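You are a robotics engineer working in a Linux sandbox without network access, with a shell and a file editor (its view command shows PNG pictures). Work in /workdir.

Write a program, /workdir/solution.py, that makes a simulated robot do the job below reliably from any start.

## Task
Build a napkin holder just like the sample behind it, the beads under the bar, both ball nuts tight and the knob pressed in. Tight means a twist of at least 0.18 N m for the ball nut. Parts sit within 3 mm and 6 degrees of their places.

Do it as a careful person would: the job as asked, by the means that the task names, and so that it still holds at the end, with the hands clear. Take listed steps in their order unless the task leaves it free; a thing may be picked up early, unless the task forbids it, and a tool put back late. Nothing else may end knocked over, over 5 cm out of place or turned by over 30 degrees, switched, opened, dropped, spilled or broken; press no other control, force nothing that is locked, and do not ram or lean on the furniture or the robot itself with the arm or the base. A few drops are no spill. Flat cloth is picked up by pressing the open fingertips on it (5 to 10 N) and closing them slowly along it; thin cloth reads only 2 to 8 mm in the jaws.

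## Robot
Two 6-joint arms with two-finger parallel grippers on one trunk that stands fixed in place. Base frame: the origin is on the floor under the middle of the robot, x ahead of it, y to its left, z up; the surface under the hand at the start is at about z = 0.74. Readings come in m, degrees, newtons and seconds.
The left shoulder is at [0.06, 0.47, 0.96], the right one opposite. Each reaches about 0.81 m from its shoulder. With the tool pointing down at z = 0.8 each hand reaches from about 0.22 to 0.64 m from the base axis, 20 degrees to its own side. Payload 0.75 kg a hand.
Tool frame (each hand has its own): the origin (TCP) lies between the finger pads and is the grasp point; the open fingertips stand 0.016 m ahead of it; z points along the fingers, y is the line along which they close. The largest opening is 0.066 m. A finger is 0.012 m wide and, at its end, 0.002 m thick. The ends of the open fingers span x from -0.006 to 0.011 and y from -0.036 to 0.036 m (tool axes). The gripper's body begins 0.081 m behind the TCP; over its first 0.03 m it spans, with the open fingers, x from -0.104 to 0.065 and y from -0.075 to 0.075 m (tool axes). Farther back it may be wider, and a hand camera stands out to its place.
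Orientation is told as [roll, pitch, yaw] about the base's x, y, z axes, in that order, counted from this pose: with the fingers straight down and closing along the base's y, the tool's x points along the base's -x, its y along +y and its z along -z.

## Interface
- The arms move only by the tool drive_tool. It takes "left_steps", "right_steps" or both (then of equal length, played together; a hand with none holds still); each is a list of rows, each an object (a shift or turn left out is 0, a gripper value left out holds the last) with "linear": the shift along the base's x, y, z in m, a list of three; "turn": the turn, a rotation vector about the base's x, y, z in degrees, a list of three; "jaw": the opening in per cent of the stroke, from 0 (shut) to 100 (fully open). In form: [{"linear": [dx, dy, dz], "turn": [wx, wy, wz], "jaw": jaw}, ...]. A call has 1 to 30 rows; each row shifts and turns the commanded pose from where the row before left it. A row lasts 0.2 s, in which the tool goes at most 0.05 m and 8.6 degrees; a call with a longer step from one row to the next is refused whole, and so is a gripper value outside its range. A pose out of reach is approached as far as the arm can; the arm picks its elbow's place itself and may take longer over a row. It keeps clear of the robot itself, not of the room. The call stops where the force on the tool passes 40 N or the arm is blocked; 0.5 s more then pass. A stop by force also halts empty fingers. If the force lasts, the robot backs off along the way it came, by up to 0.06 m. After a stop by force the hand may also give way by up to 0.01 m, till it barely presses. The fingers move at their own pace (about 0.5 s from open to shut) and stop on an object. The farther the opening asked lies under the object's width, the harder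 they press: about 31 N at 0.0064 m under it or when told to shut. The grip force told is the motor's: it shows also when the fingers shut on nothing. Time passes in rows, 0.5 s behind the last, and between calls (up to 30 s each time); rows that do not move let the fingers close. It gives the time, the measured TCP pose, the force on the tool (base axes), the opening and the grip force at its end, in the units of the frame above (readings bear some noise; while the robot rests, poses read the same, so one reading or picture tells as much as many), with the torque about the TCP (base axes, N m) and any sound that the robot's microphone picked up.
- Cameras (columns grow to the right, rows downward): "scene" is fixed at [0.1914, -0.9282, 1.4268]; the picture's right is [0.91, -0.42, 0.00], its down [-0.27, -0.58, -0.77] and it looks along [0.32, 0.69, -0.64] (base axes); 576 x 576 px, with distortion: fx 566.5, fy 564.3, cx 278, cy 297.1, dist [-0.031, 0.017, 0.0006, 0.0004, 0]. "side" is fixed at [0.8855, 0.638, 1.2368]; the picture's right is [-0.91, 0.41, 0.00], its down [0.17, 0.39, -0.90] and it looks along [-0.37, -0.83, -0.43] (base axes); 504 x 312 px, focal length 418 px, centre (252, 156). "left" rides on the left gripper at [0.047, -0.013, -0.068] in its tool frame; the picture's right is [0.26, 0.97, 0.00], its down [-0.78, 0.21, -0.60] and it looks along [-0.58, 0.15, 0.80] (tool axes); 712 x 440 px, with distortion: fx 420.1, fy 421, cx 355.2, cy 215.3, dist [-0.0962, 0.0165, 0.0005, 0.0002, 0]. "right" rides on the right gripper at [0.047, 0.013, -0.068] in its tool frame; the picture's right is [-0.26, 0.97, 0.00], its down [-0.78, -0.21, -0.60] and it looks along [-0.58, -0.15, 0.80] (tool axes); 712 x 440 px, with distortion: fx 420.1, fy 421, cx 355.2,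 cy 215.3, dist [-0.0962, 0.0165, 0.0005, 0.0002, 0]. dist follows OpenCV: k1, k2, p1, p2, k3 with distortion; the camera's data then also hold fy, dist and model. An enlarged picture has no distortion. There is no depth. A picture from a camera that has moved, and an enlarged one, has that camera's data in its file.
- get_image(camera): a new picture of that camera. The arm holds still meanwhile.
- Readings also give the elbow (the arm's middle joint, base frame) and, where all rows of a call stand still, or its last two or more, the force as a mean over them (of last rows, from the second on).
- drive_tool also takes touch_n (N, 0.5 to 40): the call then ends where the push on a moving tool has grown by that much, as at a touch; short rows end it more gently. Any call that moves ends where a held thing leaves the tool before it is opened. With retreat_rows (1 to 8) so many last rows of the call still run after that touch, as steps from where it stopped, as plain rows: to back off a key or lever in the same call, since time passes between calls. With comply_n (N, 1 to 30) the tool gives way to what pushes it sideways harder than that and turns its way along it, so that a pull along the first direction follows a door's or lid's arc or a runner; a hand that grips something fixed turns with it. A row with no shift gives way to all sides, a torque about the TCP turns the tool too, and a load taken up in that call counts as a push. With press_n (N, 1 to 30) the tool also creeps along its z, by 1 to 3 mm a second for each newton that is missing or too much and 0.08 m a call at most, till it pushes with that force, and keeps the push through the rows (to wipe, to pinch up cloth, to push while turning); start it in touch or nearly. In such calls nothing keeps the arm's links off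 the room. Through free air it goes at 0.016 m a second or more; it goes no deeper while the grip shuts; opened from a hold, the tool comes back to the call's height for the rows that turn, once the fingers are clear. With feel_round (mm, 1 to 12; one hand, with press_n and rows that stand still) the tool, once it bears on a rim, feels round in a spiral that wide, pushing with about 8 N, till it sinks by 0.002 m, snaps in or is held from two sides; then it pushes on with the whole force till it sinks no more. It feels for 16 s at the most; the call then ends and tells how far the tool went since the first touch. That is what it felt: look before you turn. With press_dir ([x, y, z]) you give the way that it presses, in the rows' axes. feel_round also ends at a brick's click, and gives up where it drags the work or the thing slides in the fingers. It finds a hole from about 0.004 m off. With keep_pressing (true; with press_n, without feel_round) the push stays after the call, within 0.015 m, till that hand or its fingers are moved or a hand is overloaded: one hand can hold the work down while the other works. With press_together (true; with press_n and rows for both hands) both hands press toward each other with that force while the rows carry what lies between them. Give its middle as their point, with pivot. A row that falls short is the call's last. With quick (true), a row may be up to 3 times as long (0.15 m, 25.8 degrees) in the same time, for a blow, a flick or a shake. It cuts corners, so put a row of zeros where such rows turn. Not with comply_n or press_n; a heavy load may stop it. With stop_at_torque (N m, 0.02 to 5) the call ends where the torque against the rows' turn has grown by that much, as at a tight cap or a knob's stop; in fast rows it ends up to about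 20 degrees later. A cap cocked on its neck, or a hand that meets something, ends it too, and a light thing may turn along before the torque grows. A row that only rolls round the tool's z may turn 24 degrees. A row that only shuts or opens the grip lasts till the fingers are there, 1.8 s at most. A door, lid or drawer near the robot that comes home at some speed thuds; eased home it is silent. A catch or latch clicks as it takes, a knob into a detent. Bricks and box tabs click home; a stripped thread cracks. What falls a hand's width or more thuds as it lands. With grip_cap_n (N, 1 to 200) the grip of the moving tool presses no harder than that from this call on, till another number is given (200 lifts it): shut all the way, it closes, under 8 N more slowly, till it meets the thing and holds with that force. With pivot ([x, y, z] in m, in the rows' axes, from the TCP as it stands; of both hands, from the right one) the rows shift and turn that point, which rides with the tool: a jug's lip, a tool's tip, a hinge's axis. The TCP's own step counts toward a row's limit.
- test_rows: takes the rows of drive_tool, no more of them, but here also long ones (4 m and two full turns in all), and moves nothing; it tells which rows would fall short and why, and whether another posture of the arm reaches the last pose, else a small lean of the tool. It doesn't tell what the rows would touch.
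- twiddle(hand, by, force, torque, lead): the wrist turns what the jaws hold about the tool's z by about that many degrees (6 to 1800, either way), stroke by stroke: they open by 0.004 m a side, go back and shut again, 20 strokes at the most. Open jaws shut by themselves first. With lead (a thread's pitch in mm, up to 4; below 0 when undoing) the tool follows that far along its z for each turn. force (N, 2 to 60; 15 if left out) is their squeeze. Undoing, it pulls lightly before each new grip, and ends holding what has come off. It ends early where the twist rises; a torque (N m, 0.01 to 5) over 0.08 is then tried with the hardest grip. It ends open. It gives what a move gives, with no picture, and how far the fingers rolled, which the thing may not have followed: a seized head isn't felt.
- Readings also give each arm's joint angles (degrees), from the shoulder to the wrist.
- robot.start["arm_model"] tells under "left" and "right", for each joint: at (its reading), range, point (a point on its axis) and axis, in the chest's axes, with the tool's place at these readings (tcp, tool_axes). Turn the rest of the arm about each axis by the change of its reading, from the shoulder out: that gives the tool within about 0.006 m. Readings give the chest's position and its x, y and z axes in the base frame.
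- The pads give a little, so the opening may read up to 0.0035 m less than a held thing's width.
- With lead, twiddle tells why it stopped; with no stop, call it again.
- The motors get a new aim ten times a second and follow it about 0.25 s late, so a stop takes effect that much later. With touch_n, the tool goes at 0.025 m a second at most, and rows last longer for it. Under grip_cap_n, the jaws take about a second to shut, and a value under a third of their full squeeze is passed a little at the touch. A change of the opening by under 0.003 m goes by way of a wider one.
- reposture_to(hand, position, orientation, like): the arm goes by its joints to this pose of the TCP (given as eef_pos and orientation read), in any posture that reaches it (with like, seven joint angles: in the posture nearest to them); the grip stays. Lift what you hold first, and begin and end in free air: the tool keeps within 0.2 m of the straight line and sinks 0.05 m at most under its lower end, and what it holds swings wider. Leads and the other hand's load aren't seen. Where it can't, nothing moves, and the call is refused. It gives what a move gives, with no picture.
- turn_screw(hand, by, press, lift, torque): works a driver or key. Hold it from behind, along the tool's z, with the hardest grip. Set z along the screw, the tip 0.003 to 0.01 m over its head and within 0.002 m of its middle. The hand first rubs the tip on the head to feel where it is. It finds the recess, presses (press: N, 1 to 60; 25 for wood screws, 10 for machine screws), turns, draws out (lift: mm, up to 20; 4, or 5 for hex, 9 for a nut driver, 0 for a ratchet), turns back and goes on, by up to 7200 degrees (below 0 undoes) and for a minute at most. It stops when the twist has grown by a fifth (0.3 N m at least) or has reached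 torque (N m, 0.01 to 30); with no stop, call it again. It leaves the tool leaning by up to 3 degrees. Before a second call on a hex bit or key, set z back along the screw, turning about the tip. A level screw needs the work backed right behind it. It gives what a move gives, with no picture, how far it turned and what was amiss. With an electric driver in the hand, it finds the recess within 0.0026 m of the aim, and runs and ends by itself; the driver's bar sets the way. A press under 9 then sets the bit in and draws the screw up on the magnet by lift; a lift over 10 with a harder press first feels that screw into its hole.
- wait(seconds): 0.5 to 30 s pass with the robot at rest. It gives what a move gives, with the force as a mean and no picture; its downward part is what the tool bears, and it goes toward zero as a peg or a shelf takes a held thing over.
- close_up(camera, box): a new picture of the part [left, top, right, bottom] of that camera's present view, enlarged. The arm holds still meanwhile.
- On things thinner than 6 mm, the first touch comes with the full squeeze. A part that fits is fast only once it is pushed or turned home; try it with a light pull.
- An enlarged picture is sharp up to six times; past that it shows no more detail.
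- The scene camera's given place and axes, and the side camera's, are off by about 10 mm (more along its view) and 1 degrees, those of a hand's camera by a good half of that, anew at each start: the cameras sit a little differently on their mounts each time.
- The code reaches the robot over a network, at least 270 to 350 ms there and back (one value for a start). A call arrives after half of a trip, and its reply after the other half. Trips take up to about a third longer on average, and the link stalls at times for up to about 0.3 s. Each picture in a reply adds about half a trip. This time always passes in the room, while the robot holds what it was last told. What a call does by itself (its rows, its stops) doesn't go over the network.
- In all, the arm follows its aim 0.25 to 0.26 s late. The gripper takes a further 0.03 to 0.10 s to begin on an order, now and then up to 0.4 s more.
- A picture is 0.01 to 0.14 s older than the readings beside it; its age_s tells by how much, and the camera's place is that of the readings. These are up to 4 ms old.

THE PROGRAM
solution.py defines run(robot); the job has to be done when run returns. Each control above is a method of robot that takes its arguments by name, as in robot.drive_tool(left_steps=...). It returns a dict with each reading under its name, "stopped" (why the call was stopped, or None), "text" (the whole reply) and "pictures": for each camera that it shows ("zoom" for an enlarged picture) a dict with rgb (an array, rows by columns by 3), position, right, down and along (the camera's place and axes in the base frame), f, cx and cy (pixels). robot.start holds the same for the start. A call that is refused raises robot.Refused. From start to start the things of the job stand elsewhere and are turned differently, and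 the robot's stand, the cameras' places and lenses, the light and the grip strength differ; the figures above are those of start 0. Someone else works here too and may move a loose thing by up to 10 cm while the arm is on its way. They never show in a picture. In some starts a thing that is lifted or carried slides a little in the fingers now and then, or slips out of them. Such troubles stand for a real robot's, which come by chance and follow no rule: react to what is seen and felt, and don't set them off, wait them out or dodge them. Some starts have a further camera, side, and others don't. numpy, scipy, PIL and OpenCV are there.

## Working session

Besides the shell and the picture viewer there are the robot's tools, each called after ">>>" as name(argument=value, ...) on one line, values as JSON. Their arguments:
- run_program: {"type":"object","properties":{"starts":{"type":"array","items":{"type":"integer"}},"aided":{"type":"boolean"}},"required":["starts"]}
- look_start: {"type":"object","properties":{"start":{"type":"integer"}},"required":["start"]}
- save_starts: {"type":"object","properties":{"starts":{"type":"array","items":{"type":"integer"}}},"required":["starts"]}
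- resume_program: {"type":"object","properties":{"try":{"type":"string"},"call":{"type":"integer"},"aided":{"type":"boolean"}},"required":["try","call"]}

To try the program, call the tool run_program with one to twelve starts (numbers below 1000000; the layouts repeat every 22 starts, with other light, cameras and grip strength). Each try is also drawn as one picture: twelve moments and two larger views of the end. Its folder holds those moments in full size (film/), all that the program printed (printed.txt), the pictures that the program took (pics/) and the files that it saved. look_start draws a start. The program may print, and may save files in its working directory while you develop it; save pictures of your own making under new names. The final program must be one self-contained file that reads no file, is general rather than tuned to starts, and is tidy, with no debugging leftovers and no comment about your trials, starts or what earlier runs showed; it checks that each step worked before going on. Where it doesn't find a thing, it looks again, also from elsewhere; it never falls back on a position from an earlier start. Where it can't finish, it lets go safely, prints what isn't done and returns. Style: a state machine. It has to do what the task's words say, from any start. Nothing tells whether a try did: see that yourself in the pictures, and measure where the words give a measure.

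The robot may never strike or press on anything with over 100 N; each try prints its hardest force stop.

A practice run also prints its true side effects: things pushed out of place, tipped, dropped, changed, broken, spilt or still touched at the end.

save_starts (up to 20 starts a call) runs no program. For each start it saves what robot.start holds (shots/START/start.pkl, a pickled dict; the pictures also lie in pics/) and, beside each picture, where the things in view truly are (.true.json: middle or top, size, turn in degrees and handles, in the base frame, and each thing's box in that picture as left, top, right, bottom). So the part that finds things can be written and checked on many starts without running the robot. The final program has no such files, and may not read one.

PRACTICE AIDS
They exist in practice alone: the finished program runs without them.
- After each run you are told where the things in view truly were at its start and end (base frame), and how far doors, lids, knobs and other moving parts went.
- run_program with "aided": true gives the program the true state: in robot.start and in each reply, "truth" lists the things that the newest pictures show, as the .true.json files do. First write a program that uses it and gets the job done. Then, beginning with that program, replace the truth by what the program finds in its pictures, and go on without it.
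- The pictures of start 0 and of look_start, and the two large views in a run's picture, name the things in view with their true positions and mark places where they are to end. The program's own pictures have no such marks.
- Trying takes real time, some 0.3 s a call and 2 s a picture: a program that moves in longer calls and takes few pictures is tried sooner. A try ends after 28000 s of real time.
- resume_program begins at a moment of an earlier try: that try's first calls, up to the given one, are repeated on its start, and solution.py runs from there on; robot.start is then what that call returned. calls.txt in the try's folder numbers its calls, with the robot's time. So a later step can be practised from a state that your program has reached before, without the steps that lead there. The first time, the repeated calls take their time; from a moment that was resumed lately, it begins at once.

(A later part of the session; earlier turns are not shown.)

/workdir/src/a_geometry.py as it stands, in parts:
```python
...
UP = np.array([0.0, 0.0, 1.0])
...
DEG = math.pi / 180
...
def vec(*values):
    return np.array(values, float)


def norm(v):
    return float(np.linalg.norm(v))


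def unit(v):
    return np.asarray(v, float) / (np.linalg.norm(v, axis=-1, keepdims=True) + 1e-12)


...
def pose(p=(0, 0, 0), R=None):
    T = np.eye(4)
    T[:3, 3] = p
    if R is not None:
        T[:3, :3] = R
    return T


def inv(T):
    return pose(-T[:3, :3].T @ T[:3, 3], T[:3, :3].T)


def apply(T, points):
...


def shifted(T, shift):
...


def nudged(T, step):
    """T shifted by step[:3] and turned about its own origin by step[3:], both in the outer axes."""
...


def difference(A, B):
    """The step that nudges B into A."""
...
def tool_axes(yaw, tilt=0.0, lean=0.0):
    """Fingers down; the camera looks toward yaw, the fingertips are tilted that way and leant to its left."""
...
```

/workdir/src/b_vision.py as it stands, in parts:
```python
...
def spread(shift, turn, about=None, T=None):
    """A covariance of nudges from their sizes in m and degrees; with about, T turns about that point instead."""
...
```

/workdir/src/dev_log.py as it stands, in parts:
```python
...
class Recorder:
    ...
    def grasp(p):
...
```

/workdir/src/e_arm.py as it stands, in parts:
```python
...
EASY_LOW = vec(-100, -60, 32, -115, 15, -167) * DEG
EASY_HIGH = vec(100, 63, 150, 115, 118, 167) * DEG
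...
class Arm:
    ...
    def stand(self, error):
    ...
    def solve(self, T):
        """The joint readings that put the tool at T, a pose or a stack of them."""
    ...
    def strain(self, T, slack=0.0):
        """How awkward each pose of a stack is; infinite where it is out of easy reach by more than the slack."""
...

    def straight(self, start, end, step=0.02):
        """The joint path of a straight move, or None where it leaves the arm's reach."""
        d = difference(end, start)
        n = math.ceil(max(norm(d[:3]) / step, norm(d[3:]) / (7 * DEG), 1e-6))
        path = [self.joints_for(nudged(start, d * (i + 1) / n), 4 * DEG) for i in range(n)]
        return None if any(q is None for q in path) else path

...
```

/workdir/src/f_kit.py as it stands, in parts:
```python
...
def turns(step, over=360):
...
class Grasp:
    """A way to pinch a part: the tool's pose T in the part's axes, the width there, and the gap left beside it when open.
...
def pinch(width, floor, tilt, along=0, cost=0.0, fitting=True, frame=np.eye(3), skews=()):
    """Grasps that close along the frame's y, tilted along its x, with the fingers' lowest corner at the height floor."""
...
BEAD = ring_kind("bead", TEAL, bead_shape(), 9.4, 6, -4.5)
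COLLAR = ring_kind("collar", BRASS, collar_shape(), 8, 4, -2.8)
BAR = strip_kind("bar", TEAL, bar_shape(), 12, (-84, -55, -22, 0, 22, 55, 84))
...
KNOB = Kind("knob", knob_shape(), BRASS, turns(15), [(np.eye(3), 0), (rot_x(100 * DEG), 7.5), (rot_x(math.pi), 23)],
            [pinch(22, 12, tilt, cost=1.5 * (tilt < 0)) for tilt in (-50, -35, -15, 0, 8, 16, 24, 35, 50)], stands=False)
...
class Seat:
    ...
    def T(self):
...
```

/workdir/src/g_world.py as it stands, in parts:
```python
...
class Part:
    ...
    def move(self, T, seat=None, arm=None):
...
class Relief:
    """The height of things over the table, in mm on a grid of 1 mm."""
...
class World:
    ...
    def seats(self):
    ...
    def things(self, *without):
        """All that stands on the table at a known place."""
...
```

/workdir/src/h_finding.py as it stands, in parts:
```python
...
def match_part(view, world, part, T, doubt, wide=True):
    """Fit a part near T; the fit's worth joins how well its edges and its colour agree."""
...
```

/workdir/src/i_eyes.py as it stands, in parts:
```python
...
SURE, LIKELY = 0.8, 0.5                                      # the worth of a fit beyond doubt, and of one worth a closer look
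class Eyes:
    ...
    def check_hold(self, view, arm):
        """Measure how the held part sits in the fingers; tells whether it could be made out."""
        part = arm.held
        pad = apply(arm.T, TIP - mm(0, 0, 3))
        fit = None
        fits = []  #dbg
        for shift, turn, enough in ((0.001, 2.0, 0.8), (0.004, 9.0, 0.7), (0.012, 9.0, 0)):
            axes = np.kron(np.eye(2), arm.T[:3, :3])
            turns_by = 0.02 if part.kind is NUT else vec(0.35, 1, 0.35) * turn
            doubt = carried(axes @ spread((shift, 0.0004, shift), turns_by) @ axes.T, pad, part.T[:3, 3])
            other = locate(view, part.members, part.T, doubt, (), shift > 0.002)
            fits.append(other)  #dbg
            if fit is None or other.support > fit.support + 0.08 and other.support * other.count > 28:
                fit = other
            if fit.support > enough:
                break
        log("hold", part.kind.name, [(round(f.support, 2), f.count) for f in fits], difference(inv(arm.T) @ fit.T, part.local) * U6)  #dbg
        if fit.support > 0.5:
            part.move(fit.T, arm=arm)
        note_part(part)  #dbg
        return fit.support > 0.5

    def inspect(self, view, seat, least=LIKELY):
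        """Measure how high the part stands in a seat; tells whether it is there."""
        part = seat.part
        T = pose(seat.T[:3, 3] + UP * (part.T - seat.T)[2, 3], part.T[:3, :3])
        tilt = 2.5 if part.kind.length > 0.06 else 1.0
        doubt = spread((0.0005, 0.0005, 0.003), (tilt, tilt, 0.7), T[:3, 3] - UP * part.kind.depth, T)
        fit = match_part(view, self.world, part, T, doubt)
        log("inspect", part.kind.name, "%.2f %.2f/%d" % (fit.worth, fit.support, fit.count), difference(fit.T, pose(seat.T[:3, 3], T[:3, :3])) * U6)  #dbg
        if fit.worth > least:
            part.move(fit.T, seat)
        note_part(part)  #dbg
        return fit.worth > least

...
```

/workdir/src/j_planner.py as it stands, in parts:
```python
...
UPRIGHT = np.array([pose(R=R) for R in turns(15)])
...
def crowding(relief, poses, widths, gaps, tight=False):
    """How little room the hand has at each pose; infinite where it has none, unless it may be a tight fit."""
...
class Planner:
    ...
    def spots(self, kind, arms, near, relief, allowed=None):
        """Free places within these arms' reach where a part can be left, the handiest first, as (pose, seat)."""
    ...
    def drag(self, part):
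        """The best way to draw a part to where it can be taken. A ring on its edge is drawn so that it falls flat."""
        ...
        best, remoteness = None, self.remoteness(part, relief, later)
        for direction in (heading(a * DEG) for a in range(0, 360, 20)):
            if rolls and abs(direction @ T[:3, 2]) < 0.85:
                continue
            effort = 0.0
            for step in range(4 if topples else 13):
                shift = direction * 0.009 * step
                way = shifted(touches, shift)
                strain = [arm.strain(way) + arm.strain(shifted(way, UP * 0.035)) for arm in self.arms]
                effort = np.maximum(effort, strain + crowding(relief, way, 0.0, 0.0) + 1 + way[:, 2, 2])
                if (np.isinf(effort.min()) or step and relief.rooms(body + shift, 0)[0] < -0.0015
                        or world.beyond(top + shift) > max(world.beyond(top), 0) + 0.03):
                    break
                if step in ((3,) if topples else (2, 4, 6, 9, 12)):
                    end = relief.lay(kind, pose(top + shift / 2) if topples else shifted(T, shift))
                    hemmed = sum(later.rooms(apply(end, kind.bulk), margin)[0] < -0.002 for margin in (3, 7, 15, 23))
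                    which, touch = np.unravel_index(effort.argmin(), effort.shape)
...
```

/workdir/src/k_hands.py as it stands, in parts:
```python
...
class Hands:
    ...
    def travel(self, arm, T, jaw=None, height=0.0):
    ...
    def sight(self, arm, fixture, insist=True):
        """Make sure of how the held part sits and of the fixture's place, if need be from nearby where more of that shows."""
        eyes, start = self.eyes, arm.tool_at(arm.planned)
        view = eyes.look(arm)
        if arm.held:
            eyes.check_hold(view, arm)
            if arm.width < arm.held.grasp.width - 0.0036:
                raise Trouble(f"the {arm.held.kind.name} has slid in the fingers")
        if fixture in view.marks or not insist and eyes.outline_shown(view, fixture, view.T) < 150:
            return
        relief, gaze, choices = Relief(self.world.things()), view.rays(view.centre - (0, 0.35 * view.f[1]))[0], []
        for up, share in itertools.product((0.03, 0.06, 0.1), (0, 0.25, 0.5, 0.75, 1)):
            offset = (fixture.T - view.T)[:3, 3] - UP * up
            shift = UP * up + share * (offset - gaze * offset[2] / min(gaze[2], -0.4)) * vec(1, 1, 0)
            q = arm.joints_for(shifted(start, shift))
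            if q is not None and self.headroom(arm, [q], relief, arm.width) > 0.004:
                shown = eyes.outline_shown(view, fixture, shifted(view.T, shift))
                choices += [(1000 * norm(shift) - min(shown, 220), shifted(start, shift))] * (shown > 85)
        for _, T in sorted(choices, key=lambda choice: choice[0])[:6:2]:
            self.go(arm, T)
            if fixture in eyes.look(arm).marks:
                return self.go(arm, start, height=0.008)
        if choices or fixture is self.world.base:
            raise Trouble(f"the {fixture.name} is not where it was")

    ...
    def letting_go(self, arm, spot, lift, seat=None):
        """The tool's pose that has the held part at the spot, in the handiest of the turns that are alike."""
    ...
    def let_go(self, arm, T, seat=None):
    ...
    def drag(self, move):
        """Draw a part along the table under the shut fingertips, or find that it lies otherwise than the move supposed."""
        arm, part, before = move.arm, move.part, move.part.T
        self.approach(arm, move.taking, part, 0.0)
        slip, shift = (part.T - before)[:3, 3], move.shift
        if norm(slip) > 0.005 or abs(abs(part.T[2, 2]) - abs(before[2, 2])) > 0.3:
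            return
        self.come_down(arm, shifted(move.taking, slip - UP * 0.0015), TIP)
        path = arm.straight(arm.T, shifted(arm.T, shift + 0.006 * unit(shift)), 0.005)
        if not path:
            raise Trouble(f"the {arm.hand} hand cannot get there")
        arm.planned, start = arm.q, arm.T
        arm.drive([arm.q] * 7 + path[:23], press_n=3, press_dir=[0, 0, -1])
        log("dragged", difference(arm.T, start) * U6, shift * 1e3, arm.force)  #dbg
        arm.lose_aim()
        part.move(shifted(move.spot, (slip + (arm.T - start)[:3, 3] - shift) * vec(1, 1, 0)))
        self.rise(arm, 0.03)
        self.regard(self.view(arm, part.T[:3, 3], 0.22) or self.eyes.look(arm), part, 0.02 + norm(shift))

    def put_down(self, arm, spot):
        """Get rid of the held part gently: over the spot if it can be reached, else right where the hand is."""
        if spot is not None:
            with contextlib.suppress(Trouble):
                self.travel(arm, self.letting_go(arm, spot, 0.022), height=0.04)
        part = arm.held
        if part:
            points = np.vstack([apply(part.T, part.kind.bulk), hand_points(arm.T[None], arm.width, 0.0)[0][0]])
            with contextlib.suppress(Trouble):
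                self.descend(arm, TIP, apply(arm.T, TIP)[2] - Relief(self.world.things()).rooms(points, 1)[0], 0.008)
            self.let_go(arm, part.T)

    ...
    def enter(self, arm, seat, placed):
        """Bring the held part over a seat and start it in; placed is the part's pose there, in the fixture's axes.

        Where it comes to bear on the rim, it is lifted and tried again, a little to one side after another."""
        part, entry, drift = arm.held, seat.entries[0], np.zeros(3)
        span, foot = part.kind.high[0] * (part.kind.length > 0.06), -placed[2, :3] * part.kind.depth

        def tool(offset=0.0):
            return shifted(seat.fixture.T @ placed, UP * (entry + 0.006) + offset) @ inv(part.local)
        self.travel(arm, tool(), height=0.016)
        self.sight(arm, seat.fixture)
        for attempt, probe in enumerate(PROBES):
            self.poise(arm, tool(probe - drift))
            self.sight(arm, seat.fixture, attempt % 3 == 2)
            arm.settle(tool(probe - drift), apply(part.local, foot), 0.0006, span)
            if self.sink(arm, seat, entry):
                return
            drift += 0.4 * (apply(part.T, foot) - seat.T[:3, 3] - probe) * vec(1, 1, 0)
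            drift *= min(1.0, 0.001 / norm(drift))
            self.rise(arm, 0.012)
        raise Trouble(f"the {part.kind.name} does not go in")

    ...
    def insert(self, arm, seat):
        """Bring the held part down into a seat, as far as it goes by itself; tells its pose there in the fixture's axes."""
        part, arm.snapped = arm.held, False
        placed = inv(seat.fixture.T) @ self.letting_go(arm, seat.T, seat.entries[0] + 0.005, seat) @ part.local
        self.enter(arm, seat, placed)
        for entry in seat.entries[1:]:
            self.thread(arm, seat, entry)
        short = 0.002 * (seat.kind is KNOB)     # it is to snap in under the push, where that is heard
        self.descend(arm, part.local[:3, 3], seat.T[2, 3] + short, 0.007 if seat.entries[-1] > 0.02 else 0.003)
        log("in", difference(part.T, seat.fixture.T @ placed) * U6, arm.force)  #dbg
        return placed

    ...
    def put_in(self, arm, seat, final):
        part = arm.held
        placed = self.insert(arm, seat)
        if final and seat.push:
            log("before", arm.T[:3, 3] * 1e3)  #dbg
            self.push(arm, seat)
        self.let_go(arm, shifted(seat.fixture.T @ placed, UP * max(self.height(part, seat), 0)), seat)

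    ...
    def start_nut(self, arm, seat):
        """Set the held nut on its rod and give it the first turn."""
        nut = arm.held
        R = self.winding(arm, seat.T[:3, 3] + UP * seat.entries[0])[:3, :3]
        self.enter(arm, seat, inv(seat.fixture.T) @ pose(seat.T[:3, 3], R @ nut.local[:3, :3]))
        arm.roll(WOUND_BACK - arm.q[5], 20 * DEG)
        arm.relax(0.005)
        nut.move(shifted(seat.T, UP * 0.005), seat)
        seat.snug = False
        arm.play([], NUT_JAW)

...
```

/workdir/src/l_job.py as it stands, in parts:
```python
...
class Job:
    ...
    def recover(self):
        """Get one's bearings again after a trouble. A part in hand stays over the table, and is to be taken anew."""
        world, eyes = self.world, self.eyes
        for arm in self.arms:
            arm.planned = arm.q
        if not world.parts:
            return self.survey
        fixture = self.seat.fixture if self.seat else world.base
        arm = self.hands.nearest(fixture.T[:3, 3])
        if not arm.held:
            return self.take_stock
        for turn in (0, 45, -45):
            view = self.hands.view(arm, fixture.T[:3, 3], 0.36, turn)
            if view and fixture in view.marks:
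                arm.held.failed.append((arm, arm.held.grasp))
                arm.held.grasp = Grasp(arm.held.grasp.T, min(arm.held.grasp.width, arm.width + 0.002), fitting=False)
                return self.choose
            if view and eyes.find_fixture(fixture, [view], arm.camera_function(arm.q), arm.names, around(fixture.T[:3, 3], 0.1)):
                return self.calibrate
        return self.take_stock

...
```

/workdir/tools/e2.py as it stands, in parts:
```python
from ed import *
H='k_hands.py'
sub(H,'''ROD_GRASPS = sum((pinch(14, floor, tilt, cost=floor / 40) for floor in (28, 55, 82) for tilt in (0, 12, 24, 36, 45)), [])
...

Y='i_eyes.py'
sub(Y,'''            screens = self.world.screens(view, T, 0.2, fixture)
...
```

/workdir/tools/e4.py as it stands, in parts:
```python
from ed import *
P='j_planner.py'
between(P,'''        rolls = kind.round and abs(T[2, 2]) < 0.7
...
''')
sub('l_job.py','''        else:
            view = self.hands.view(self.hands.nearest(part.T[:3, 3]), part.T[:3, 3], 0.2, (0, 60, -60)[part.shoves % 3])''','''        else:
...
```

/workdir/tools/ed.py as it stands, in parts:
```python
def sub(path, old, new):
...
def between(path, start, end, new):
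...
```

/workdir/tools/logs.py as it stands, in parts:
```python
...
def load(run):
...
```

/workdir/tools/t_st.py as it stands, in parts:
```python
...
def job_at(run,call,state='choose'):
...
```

View /workdir/view/k6.png

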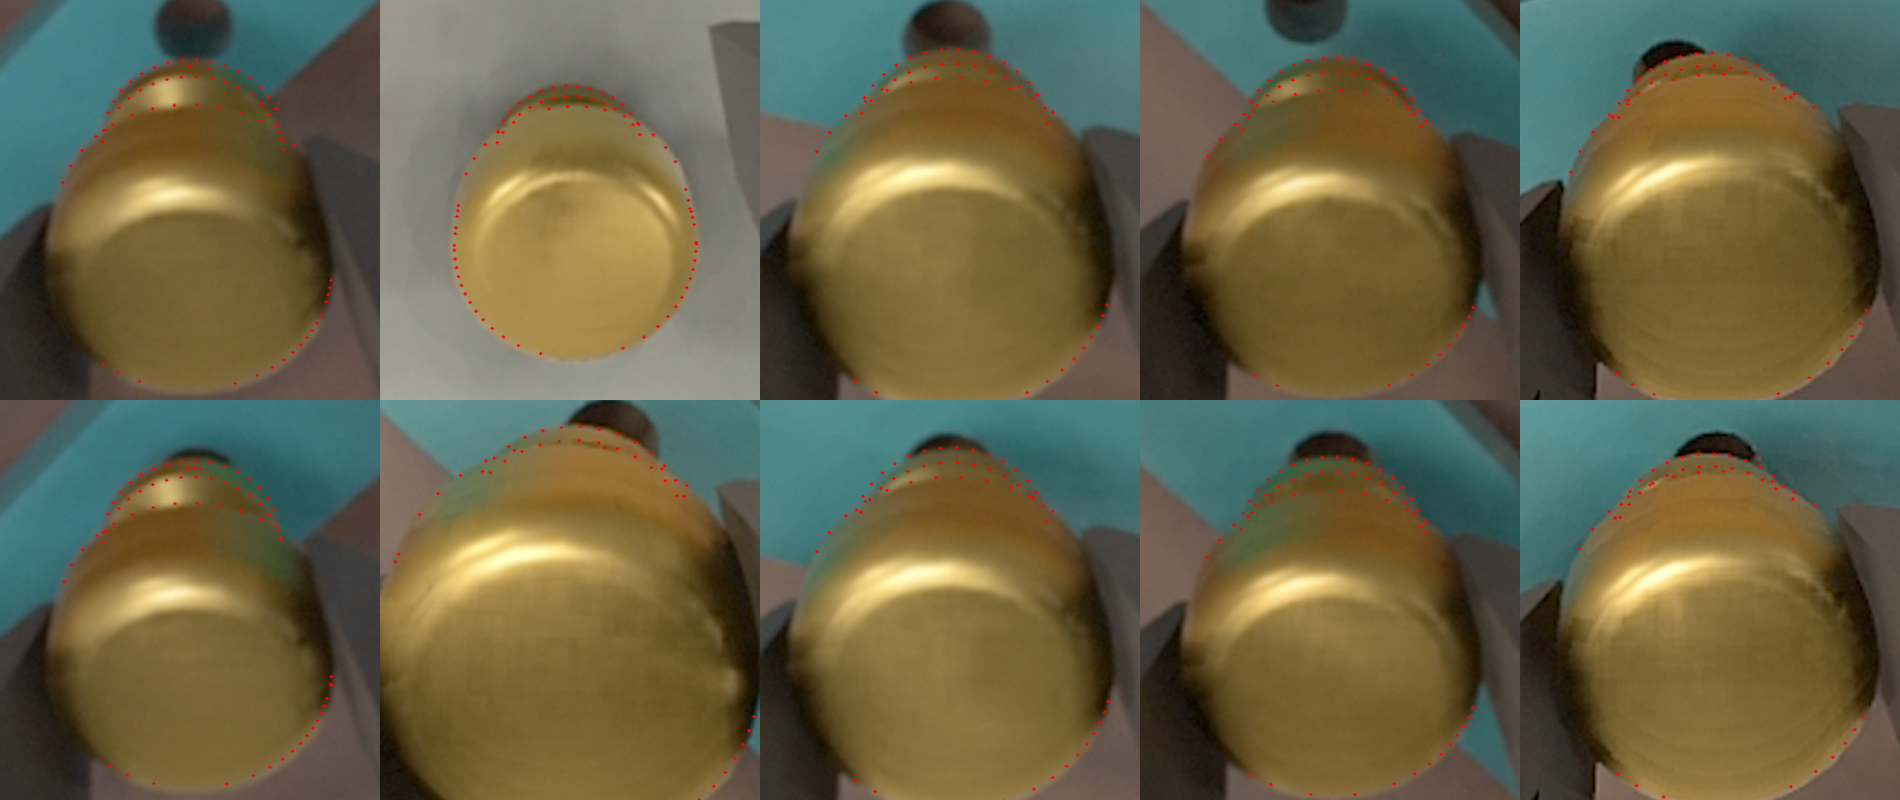

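```bash
cd /workdir/tools; python3 - <<'E'
from ed import *
sub('i_eyes.py','''    def inspect(self, view, seat, least=LIKELY):''','''    def follow_bar(self, view):
        """Move the knob's seat to where the view shows the bar, which has some play on its rods."""
        seat, bar = self.world.seats[-1], next(part for part in self.world.parts if part.kind is BAR)
        fit = match_part(view, self.world, bar, shifted(seat.T, -UP * BAR.high[2]),
                         spread((0.001, 0.001, 0.0003), (0.3, 0.3, 0.5)), False)
        offset = apply(inv(seat.fixture.T), fit.T[:3, 3])[:2]
        log("bar", "%.2f/%d" % (fit.support, fit.count), offset * 1e3)  #dbg
        if fit.support > 0.75 and norm(offset) < 0.003:
            seat.local[:2, 3] = offset

    def inspect(self, view, seat, least=LIKELY):''')
sub('k_hands.py','''            eyes.check_hold(view, arm)
            if arm.width''','''            eyes.check_hold(view, arm)
            if arm.held.kind is KNOB:
                eyes.follow_bar(view)
            if arm.width''')
sub('k_hands.py',"placed is the part's pose there, in the fixture's axes.","placed is the part's pose there, in the seat's axes.")
sub('k_hands.py',"return shifted(seat.fixture.T @ placed, UP * (entry + 0.006) + offset)","return shifted(seat.T @ placed, UP * (entry + 0.006) + offset)")
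sub('k_hands.py',"tells its pose there in the fixture's axes.","tells its pose there in the seat's axes.")
sub('k_hands.py',"placed = inv(seat.fixture.T) @ self.letting_go(","placed = inv(seat.T) @ self.letting_go(")
sub('k_hands.py',"difference(part.T, seat.fixture.T @ placed) * U6","difference(part.T, seat.T @ placed) * U6")
sub('k_hands.py',"self.let_go(arm, shifted(seat.fixture.T @ placed, UP","self.let_go(arm, shifted(seat.T @ placed, UP")
sub('k_hands.py',"self.enter(arm, seat, inv(seat.fixture.T) @ pose(seat.T[:3, 3], R @ nut.local[:3, :3]))","self.enter(arm, seat, inv(seat.T) @ pose(seat.T[:3, 3], R @ nut.local[:3, :3]))")
between('k_hands.py','''    def put_down(self, arm, spot):''','''        part = arm.held
        if part:
            points''','''    def put_down(self, arm, spot):
        """Get rid of the held part gently: at its spot, without one at any free place, at worst right where the hand is."""
        with contextlib.suppress(Trouble):
            if spot is None:
                for free, _ in self.planner.spots(BEAD, [arm], arm.T[:3, 3], Relief(self.world.things()))[:1]:
                    self.travel(arm, pose(free[:3, 3] + UP * 0.1, tool_axes(math.atan2(*(free[:3, 3] - arm.shoulder)[1::-1]))))
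            else:
                self.travel(arm, self.letting_go(arm, spot, 0.022), height=0.04)
''')
sub('l_job.py','''        """Get one's bearings again after a trouble. A part in hand stays over the table, and is to be taken anew."""''',
'''        """Get one's bearings again after a trouble. A part in hand is to be taken anew, but for the knob, which cannot stand."""''')
sub('l_job.py','''                arm.held.failed.append((arm, arm.held.grasp))
                arm.held.grasp = Grasp(arm.held.grasp.T, min(arm.held.grasp.width, arm.width + 0.002), fitting=False)
''','''                part = arm.held
                part.failed.append((arm, part.grasp))
                part.grasp = Grasp(part.grasp.T, min(part.grasp.width, arm.width + 0.002), fitting=part.kind is KNOB)
''')
E
cat ed.py; grep -n "fixture.T @ placed\|placed" ../src/*.py | cut -c1-170; sed -n '/def put_down/,/# putting in/p' ../src/k_hands.py; cat ../runs/031_start8802/printed.txt
```

```text
def sub(path, old, new):
    path='/workdir/src/'+path; s=open(path).read(); assert s.count(old)==1, (path, s.count(old), old); open(path,'w').write(s.replace(old,new))
def between(path, start, end, new):
    path='/workdir/src/'+path; s=open(path).read(); assert s.count(start)==1,(path,s.count(start),start); a=s.index(start); b=s.index(end,a+1) if end else len(s); open(path,'w').write(s[:a]+new+s[b:])
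../src/k_hands.py:308:    def enter(self, arm, seat, placed):
../src/k_hands.py:309:        """Bring the held part over a seat and start it in; placed is the part's pose there, in the seat's axes.
../src/k_hands.py:313:        span, foot = part.kind.high[0] * (part.kind.length > 0.06), -placed[2, :3] * part.kind.depth
../src/k_hands.py:316:            return shifted(seat.T @ placed, UP * (entry + 0.006) + offset) @ inv(part.local)
../src/k_hands.py:349:        placed = inv(seat.T) @ self.letting_go(arm, seat.T, seat.entries[0] + 0.005, seat) @ part.local
../src/k_hands.py:350:        self.enter(arm, seat, placed)
../src/k_hands.py:355:        log("in", difference(part.T, seat.T @ placed) * U6, arm.force)  #dbg
../src/k_hands.py:356:        return placed
../src/k_hands.py:366:        placed = self.insert(arm, seat)
../src/k_hands.py:370:        self.let_go(arm, shifted(seat.T @ placed, UP * max(self.height(part, seat), 0)), seat)
    def put_down(self, arm, spot):
        """Get rid of the held part gently: at its spot, without one at any free place, at worst right where the hand is."""
        with contextlib.suppress(Trouble):
            if spot is None:
                for free, _ in self.planner.spots(BEAD, [arm], arm.T[:3, 3], Relief(self.world.things()))[:1]:
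                    self.travel(arm, pose(free[:3, 3] + UP * 0.1, tool_axes(math.atan2(*(free[:3, 3] - arm.shoulder)[1::-1]))))
            else:
                self.travel(arm, self.letting_go(arm, spot, 0.022), height=0.04)
        part = arm.held
        if part:
            points = np.vstack([apply(part.T, part.kind.bulk), hand_points(arm.T[None], arm.width, 0.0)[0][0]])
            with contextlib.suppress(Trouble):
                self.descend(arm, TIP, apply(arm.T, TIP)[2] - Relief(self.world.things()).rooms(points, 1)[0], 0.008)
            self.let_go(arm, part.T)

    # putting in
the pale spindle slipped out of the fingers
a rail is not where it was
Not done: collar, ball nut, ball nut, knob
```

View /workdir/runs/031_start8802/film.png

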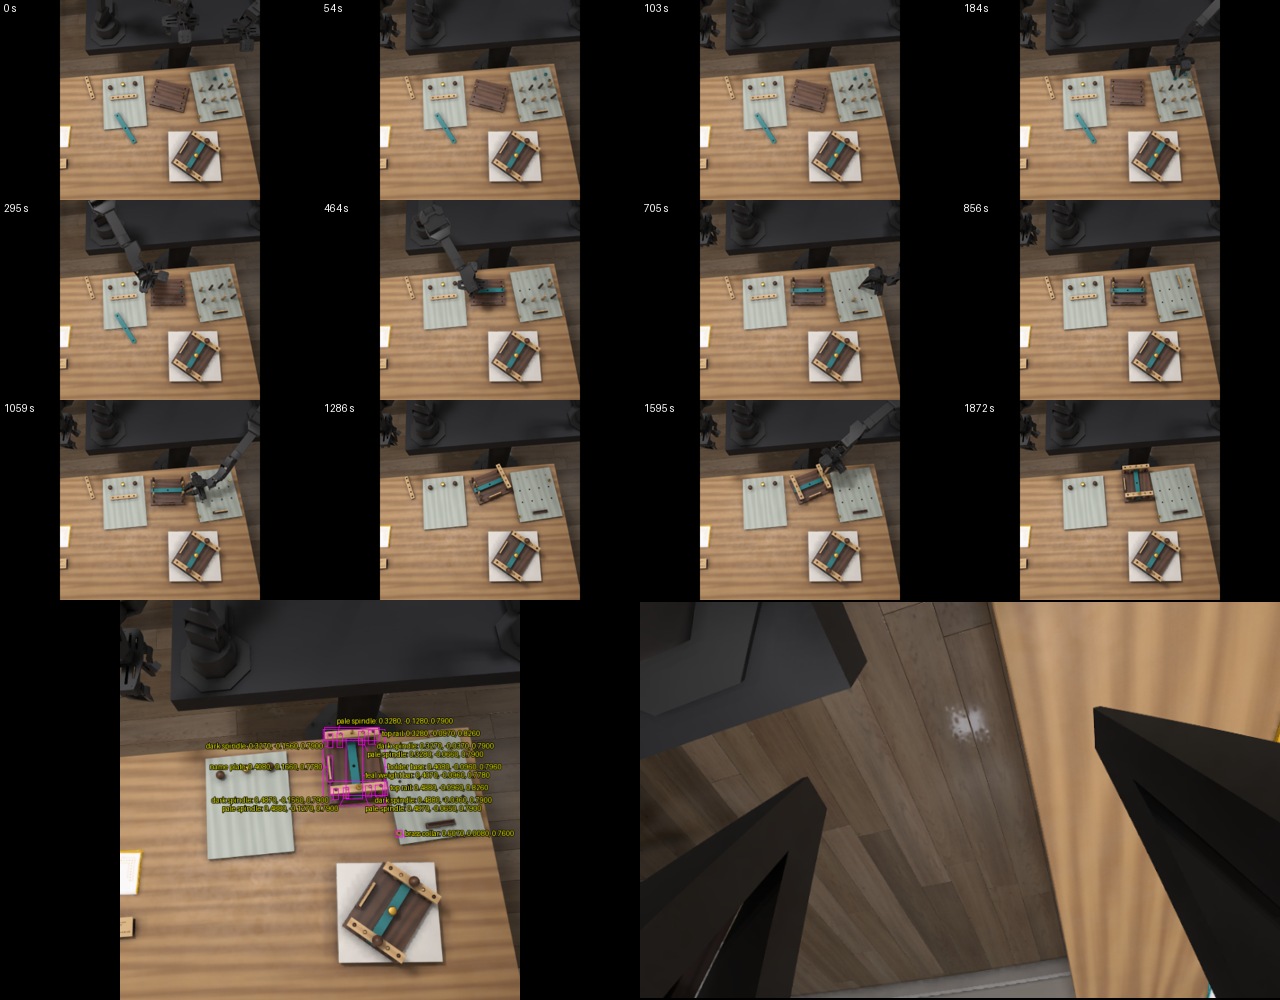

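```bash
cd /workdir; for r in 028_start2202 029_start4402; do echo == $r; grep -n "collar\|LOOSEN\|DRAG\|dragged\|PULLS\|NO ROUTE\|TROUBLE" runs/$r/out.txt | grep -v "hold \|inspect\|CHECK" | cut -c1-170 | head -50; ls runs/$r | grep snap | head -8 | tr '\n' ' '; done; python3 - <<'E'
import json,glob
for f in glob.glob('/workdir/shots/2/pics/*scene*.true.json'):
    for t in json.load(open(f)) if isinstance(json.load(open(f)),list) else json.load(open(f)).get('things',[]):
        if 'collar' in t.get('name','') or 'rack' in t.get('name',''): print({k:t[k] for k in t if k!='box'})
E
```

```text
== 028_start2202
49:[37] search collar (1.0, array([407.07, 209.83, 759.99]), array([-0.,  0.,  1.]))
50:[37] search collar (1.0, array([604.08,   5.69, 759.99]), array([0., 0., 1.]))
117:[80] PULLS [1, 1, 1] [-27.91  -7.9    0.     0.     0.     9.41]
127:[90] LOOSEN collar [0.6  0.01 0.76] [0. 0. 1.] None
130:[90] LOOSEN collar [0.6  0.01 0.76] [0. 0. 1.] None
582:[541] TROUBLE the fingers did not close on the rail
662:[617] MOVE collar left 1.1/2.0 True [0.41 0.21 0.76] [ 0.45 -0.08  0.84]
667:[621] refind collar 0.85 0.88/112 [-4.32 -0.09 -0.58  0.31 -0.8  -0.05]
687:[641] NO ROUTE collar
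689:[641] LOOSEN collar [0.6  0.01 0.76] [0. 0. 1.] None
690:[641] DRAG left 1.7/8.6 [-18.   0.   0.]
693:[644] refind collar 0.00 0.00/0 [-2.42 -0.14 -0.22 -0.    0.17 -0.  ]
694:[644] TROUBLE a collar is not where it was
701:[658] search collar (0.45, array([599.63,   7.6 , 764.01]), array([0., 1., 0.]))
707:[660] search collar (0.88, array([615.05,   1.32, 743.9 ]), array([-0.,  0.,  1.]))
709:[660] NO ROUTE collar
711:[660] LOOSEN collar [0.62 0.   0.74] [-0.  0.  1.] None
713:[660] NO ROUTE collar
715:[660] LOOSEN collar [0.62 0.   0.74] [-0.  0.  1.] None
717:[660] NO ROUTE collar
719:[660] LOOSEN collar [0.62 0.   0.74] [-0.  0.  1.] None
721:[660] NO ROUTE collar
snap_0023_take_stock.pkl snap_0037_choose.pkl snap_0037_search.pkl snap_0080_choose.pkl snap_0080_shift_base.pkl snap_0090_choose.pkl snap_0090_loosen.pkl snap_0090_pick.pkl == 029_start4402
50:[36] search collar (0.93, array([604.53,   5.76, 760.01]), array([-0.,  0.,  1.]))
51:[36] search collar (0.91, array([407.16, 209.37, 760.04]), array([-0.,  0.,  1.]))
93:[56] PULLS [1, 1, 1] [-25.4  -10.96   0.     0.     0.     8.33]
104:[69] LOOSEN collar [0.6  0.01 0.76] [-0.  0.  1.] None
107:[69] LOOSEN collar [0.6  0.01 0.76] [-0.  0.  1.] None
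110:[69] LOOSEN collar [0.6  0.01 0.76] [-0.  0.  1.] None
622:[586] TROUBLE a rail is not where it was
769:[679] MOVE collar left 1.1/2.0 True [0.41 0.21 0.76] [ 0.45 -0.08  0.84]
774:[683] refind collar 0.86 0.88/109 [-3.65  1.43 -0.43  0.6  -0.49 -0.04]
795:[712] NO ROUTE collar
797:[712] LOOSEN collar [0.6  0.01 0.76] [-0.  0.  1.] None
798:[712] DRAG left 1.7/13.5 [-18.   0.   0.]
803:[717] refind collar 0.88 0.90/75 [-3.44  0.34 -0.19 -1.12  0.06 -0.  ]
807:[725] dragged [-12.41   4.2   -0.45  -0.66  -1.47   0.33] [-18.   0.   0.] [ 4.5 -2.8  3.9]
810:[728] refind collar 0.85 0.93/62 [-8.74 -2.19 -0.33 -0.94 -0.07 -0.01]
812:[728] MOVE collar left 3.3/8.9 False [0.58 0.01 0.76] [0.35 0.02 0.76]
816:[730] refind collar 0.92 0.92/113 [ 0.59 -0.7  -0.38  0.61  0.19 -0.04]
828:[741] MOVE collar right 0.1/0.7 True [0.35 0.02 0.76] [ 0.43 -0.24  0.84]
833:[745] refind collar 0.84 0.84/107 [ 0.11  1.75 -0.32 -0.1  -0.15 -0.02]
snap_0023_take_stock.pkl snap_0036_choose.pkl snap_0036_search.pkl snap_0056_choose.pkl snap_0056_shift_base.pkl snap_0069_choose.pkl snap_0069_loosen.pkl snap_0069_pick.pkl {'name': 'brass collar', 'centre': [0.607, 0.008, 0.76], 'size': [0.016, 0.015, 0.008], 'yaw': 141.0, 'tilt': 0, 'foot_top_z': [0.756, 0.764]}
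```

```bash
cd /workdir/tools; grep -n "EASY_LOW\|EASY_HIGH\|^LOW\|^HIGH\|RANGE" ../src/*.py | head; sed -n '/^def clear_of_beam/,/^class /p' ../src/e_arm.py; ls ../runs/029_start4402 | grep "snap_07"; cat > /tmp/c1.py <<'E'
from t_st import *
np.set_printoptions(precision=1,suppress=True,linewidth=160)
job=job_at('029_start4402',712,'loosen'); w=job.world; pl=job.planner
part=[p for p in w.parts if p.kind is COLLAR and not p.done][0]
arm=job.arms[0]; relief=Relief(w.things(part))
print(part.T[:3,3]*1e3, EASY_LOW/DEG, EASY_HIGH/DEG)
print([ (j['range']) for j in job.robot.start['arm_model']['left']['joints']] if 'joints' in job.robot.start['arm_model']['left'] else job.robot.start['arm_model']['left'].keys())
out=unit((part.T[:3,3]-arm.shoulder)*vec(1,1,0))
for d in (0,0.01,0.02,0.03,0.04):
    top=part.T[:3,3]+UP*0.004+out*d
    row=[]
    for tilt in (40,50,55,60,65,70,75):
        g=pinch(0,1.5,tilt)[0]; way=pose(top)@UPRIGHT@g.T
        s0=arm.strain(way); s1=arm.strain(shifted(way,UP*0.035)); c=crowding(relief,way,0.,0.)
        i=np.argmin(s0)
        row.append('%d: %.1f %.1f %.1f |'%(tilt,s0.min(),(s0+s1).min(),(s0+s1+c).min()))
        if tilt==50 and d in(0,0.01): 
            q=arm.solve(way); ok=np.isfinite(q).all(1); print(q[ok]/DEG,c[ok])
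    print(d,*row)
E
PYTHONPATH=.:$PYTHONPATH python3 /tmp/c1.py
```

```text
../src/e_arm.py:8:EASY_LOW = vec(-100, -60, 32, -115, 15, -167) * DEG
../src/e_arm.py:9:EASY_HIGH = vec(100, 63, 150, 115, 118, 167) * DEG
../src/e_arm.py:97:        return q if (q > EASY_LOW - slack).all() and (q < EASY_HIGH + slack).all() and clear_of_beam(T) > 0.003 else None
../src/e_arm.py:102:        room = np.nan_to_num(np.minimum(q - EASY_LOW, EASY_HIGH - q), nan=-1.0)
def clear_of_beam(T):
    """How far the hand is from the robot's beam, at a pose or a stack of them."""
    centres = T[..., ::2, :3] @ HAND_BALLS[:, :3].T + T[..., ::2, 3:]
    return (np.linalg.norm(np.maximum(centres - BEAM[:, None], 0), axis=-2) - HAND_BALLS[:, 3]).min(-1)


class Trouble(Exception):
snap_0710_check.pkl
snap_0712_choose.pkl
snap_0712_loosen.pkl
snap_0728_choose.pkl
snap_0728_pick.pkl
snap_0734_carry.pkl
snap_0741_choose.pkl
snap_0741_pick.pkl
snap_0753_carry.pkl
snap_0762_check.pkl
snap_0764_choose.pkl
snap_0764_pick.pkl
snap_0774_carry.pkl
snap_0789_screw.pkl
[604.5   5.8 760. ] [-100.  -60.   32. -115.   15. -167.] [100.  63. 150. 115. 118. 167.]
dict_keys(['at', 'range', 'point', 'axis', 'slides', 'tcp', 'tool_axes'])
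[[-32.1  73.2  32.2 -45.5  44.9  66.3]
 [-35.5  64.8  49.6 -44.6  26.1  57.6]
 [-39.6  61.9  55.6 -17.1  13.4  19.8]
 [-43.9  62.6  54.2  39.   17.2 -47. ]
 [-47.8  67.1  44.8  51.4  32.7 -69.1]] [0. 0. 0. 0. 0.]
0 40: inf inf inf | 50: 1.8 3.0 3.0 | 55: inf inf inf | 60: inf inf inf | 65: inf inf inf | 70: inf inf inf | 75: inf inf inf |
[[-32.2  81.9  14.4 -39.7  51.3  57.6]
 [-35.6  67.8  43.4 -40.1  28.3  52.5]
 [-39.6  64.5  50.3 -13.8  16.   16.4]
 [-43.8  65.2  48.7  34.1  19.6 -41.8]
 [-47.7  70.6  37.6  47.3  35.2 -64.1]] [0. 0. 0. 0. 0.]
0.01 40: inf inf inf | 50: inf inf inf | 55: inf inf inf | 60: inf inf inf | 65: inf inf inf | 70: inf inf inf | 75: inf inf inf |
0.02 40: inf inf inf | 50: inf inf inf | 55: inf inf inf | 60: inf inf inf | 65: inf inf inf | 70: inf inf inf | 75: inf inf inf |
0.03 40: inf inf inf | 50: inf inf inf | 55: inf inf inf | 60: inf inf inf | 65: inf inf inf | 70: inf inf inf | 75: inf inf inf |
0.04 40: inf inf inf | 50: inf inf inf | 55: inf inf inf | 60: inf inf inf | 65: inf inf inf | 70: inf inf inf | 75: inf inf inf |
```

```bash
cd /workdir/tools; sed -n 1,94p ../src/e_arm.py; cat >> /tmp/c1.py <<'E'
print(job.robot.start['arm_model']['left']['range'])
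for tilt in (35,40,45,50,55,60,65):
    way=pose(part.T[:3,3]+UP*0.004)@np.array([pose(R=R) for R in turns(5)])@pinch(0,1.5,tilt)[0].T
    q=arm.solve(way); ok=np.isfinite(q).all(1)
    room=np.minimum(q-EASY_LOW,EASY_HIGH-q).min(1); i=np.nanargmax(room)
    print(tilt,'room %.1f'%(room[i]/DEG),q[i]/DEG,crowding(relief,way[i:i+1],0.,0.))
E
PYTHONPATH=.:$PYTHONPATH python3 /tmp/c1.py | tail -8
```

```text
# ---------------------------------------------------------------- arms

DEAD_BAND = vec(0.27, 0.65, 0.6, 0.1, 0.2, 0.3) * DEG       # how far a joint's command must lead before it follows
RUN_UP = vec(0.9, 1.9, 2.0, 0.5, 0.9, 1.6) * DEG           # a swing of the command that surely crosses that band
GIVE = vec(0, 0.13, 0.2, 0.7, 0.6, 0) * DEG                # how far a joint sags for each N m
EASY_LOW = vec(-100, -60, 32, -115, 15, -167) * DEG
EASY_HIGH = vec(100, 63, 150, 115, 118, 167) * DEG
SWAY = np.interp(np.arange(15), (0, 3, 9, 13, 14), (0, 1, -1, 0.3, 0))
STROKE = 0.066
BEAM = vec(0.183, 0.864)                                    # the front and the top of the beam that carries the shoulders
HAND_BALLS = mm((4, -41, -9, 13), (4, 41, -9, 13), (-41, 0, -149, 45), (28, 0, -115, 23))


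def clear_of_beam(T):
    """How far the hand is from the robot's beam, at a pose or a stack of them."""
    centres = T[..., ::2, :3] @ HAND_BALLS[:, :3].T + T[..., ::2, 3:]
    return (np.linalg.norm(np.maximum(centres - BEAM[:, None], 0), axis=-2) - HAND_BALLS[:, 3]).min(-1)


class Trouble(Exception):
    """Something is not as it should be; the job has to get its bearings again."""


class Arm:
    """One arm with its gripper and camera. Poses are true ones; joint angles are as the motors read them."""

    def __init__(self, robot, belief, hand):
        self.robot, self.belief, self.hand = robot, belief, hand
        start = robot.start
        self.kinematics = Kinematics(start["arm_model"][hand], start["chest position"])
        self.shoulder = self.kinematics.shoulder
        self.told_mount = inv(tool_reading(start, hand)) @ camera_pose(start["pictures"][hand])
        self.names = [hand + " offsets", hand + " stand", hand + " mount"]
        belief.reset(self.names[0], np.zeros(6), vec(1.2, 0.7, 0.7, 2.5, 2.5, 2.5) * DEG)
        belief.reset(self.names[1], np.zeros(6), np.r_[0.008, 0.005, 0.003, vec(0.4, 0.4, 0.01) * DEG])
        belief.reset(self.names[2], np.zeros(6), np.r_[0.005, 0.005, 0.007, vec(0.5, 0.5, 0.5) * DEG])
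        self.held, self.snapped = None, False
        self.idling = [0.06, 0.06]      # torques that the last joint has needed to turn freely, in N m
        self.read(start)
        self.aim = self.q - self.sag(self.q)
        self.planned = self.q
        self.axis = -UP      # the commanded direction of the fingers

    # what the readings mean

    def read(self, reply):
        told = self.kinematics.from_reading(reply[self.hand + "_joint angles"])
        self.q = self.agreed(told, tool_reading(reply, self.hand), 0.4)
        self.width = reply[self.hand + "_gripper_width"]
        self.squeeze = reply[self.hand + "_finger_force"]  #dbg
        self.force = np.array(reply[self.hand + "_force"], float)
        self.moment = np.array(reply[self.hand + "_moment"], float)

    def agreed(self, q, told_pose, share):
        """Joint angles between q and those of a told pose of the tool."""
        J = self.kinematics.jacobian(q) * vec(1, 1, 1, 0.25, 0.25, 0.25)[:, None]
        miss = difference(told_pose, self.kinematics.forward(q)) * vec(1, 1, 1, 0.25, 0.25, 0.25)
        return q + share * np.linalg.solve(J.T @ J + 1e-4 * np.eye(6), J.T @ miss)

    def sag(self, q):
        T, points, axes = self.kinematics.chain(q)
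        torque = np.zeros(6)
        for centre, mass, last in (((points[1] + points[2]) / 2, 0.8, 2), ((points[2] + points[3]) / 2, 0.9, 3),
                                   (0.6 * points[3] + 0.4 * T[:3, 3], 0.9, 6)):
            arm = centre - points[:last]
            torque[:last] += 9.8 * mass * (arm[:, 0] * axes[:last, 1] - arm[:, 1] * axes[:last, 0])
        return GIVE * torque

    def stand(self, error):
        R = rot(error[3:])
        return pose(self.shoulder + error[:3] - R @ self.shoulder, R)

    def tool_at(self, q):
        return self.stand(self.belief[self.names[1]]) @ self.kinematics.forward(q + self.belief[self.names[0]])

    def camera_function(self, q):
        return lambda offsets, stand, mount: (self.stand(stand) @ self.kinematics.forward(q + offsets)
                                              @ nudged(self.told_mount, mount))

    @property
    def T(self):
        return self.tool_at(self.q)

    @property
    def mount(self):
        return nudged(self.told_mount, self.belief[self.names[2]])

    def solve(self, T):
        """The joint readings that put the tool at T, a pose or a stack of them."""
        return self.kinematics.inverse(inv(self.stand(self.belief[self.names[1]])) @ T) - self.belief[self.names[0]]

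    def joints_for(self, T, slack=0.0):
[[-175.0, 175.0], [-104.0, 70.0], [0.0, 0.0], [2.0, 178.0], [-175.0, 175.0], [-105.0, 126.0], [-175.0, 175.0]]
35 room -9.1 [-41.   72.1  27.4   2.9  45.5  -3.8] [0.]
40 room -3.4 [-41.   66.4  41.2   3.1  32.5  -4. ] [0.]
45 room -0.4 [-41.   63.4  49.7   3.5  21.9  -4.4] [0.]
50 room 0.5 [-38.2  62.5  54.4 -32.1  16.6  38.3] [0.]
55 room 0.4 [-36.4  62.6  57.3 -64.4  16.7  74.1] [inf]
60 room 0.4 [-36.1  62.6  60.8 -93.4  16.7 103.1] [inf]
65 room -0.9 [ -35.8   63.2   63.2 -115.9   20.2  125.5] [inf]
```

```bash
cd /workdir/tools; python3 - <<'E'
from ed import *
sub('j_planner.py',"strain = [arm.strain(way) + arm.strain(shifted(way, UP * 0.035)) for arm in self.arms]","strain = [arm.strain(way, 4 * DEG) + arm.strain(shifted(way, UP * 0.035), DEG) for arm in self.arms]")
sub('e_arm.py',"def straight(self, start, end, step=0.02):","def straight(self, start, end, step=0.02, slack=4 * DEG):")
sub('e_arm.py',"nudged(start, d * (i + 1) / n), 4 * DEG)","nudged(start, d * (i + 1) / n), slack)")
sub('k_hands.py',"shift + 0.006 * unit(shift)), 0.005)","shift + 0.006 * unit(shift)), 0.005, 6 * DEG)")
E
cat > /tmp/c2.py <<'E'
from t_st import *
np.set_printoptions(precision=1,suppress=True,linewidth=160)
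job=job_at('029_start4402',712,'loosen'); w=job.world; pl=job.planner
part=[p for p in w.parts if p.kind is COLLAR and not p.done][0]
arm=job.arms[0]; T0=part.T.copy()
out=unit((part.T[:3,3]-arm.shoulder)*vec(1,1,0))
for d in (-0.01,0,0.004,0.008,0.012,0.016,0.02,0.025):
    part.move(shifted(T0,out*d)); t=time.time()
    m=pl.drag(part)
    if m:
        q=arm.solve(m.taking)/DEG; qh=arm.solve(shifted(m.taking,UP*0.04))/DEG
    print(d, m and ('%.1f/%.1f'%(m.effort,m.cost), m.shift*1e3, q, qh, m.taking[:3,2]), '%.1fs'%(time.time()-t))
E
PYTHONPATH=.:$PYTHONPATH python3 /tmp/c2.py; ls ../runs/031_start8802/pics | grep png | tail -n 45 | tr '\n' ' '; tail -n 5 ../runs/031_start8802/calls.txt
```

```text
-0.01 ('1.4/5.3', array([-82.7,  69.4,   0. ]), array([-35.4,  62.2,  55. , -49.1,  24.3,  62.6]), array([-35.4,  57.6,  56. , -43.5,  26.7,  56.4]), array([ 0.4, -0.7, -0.6])) 0.6s
0 ('3.9/8.5', array([-82.7,  69.4,   0. ]), array([-35.5,  64.8,  49.6, -44.6,  26.1,  57.6]), array([-35.5,  60.2,  50.7, -39.9,  28.5,  52.3]), array([ 0.4, -0.7, -0.6])) 0.5s
0.004 ('4.0/8.8', array([-82.7,  69.4,   0. ]), array([-35.5,  65.9,  47.2, -42.8,  26.9,  55.5]), array([-35.6,  61.4,  48.5, -38.5,  29.4,  50.7]), array([ 0.4, -0.7, -0.6])) 0.5s
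0.008 ('4.2/11.6', array([-108.,    0.,    0.]), array([-43.8,  64.7,  49.9,  35. ,  19.1, -42.8]), array([-43.9,  60.1,  51. ,  30.4,  22.1, -37.9]), array([ 0.7, -0.4, -0.6])) 0.4s
0.012 ('4.3/15.2', array([-27.6,  23.1,   0. ]), array([-43.8,  65.8,  47.5,  33.2,  20.1, -40.9]), array([-43.8,  61.2,  48.7,  29.1,  23.1, -36.5]), array([ 0.7, -0.4, -0.6])) 0.4s
0.016 ('4.5/16.7', array([ 9.4, 53.2,  0. ]), array([-39.6,  66.2,  46.7, -12.2,  17.8,  14.7]), array([-39.7,  61.6,  48. , -10. ,  21.1,  12.3]), array([ 0.5, -0.5, -0.6])) 0.3s
0.02 None 0.1s
0.025 None 0.1s
694_right.png 697_left.png 700_right.png 704_left.png 706_left.png 709_right.png 711_right.png 713_right.png 722_right.png 724_right.png 740_right.png 743_right.png 747_left.png 761_left.png 763_left.png 770_left.png 784_left.png 787_right.png 796_right.png 798_right.png 806_right.png 808_right.png 816_right.png 818_right.png 827_right.png 829_right.png 837_right.png 839_right.png 848_right.png 850_right.png 859_right.png 861_right.png 870_right.png 872_right.png 881_right.png 883_right.png 893_right.png 895_right.png 903_right.png 905_right.png 913_right.png 915_right.png 923_right.png 926_left.png 929_left.png 866 1855.4 s drive_tool
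867 1858.0 s drive_tool
868 1858.4 s get_image
869 1861.5 s drive_tool
870 1872.1 s drive_tool
```

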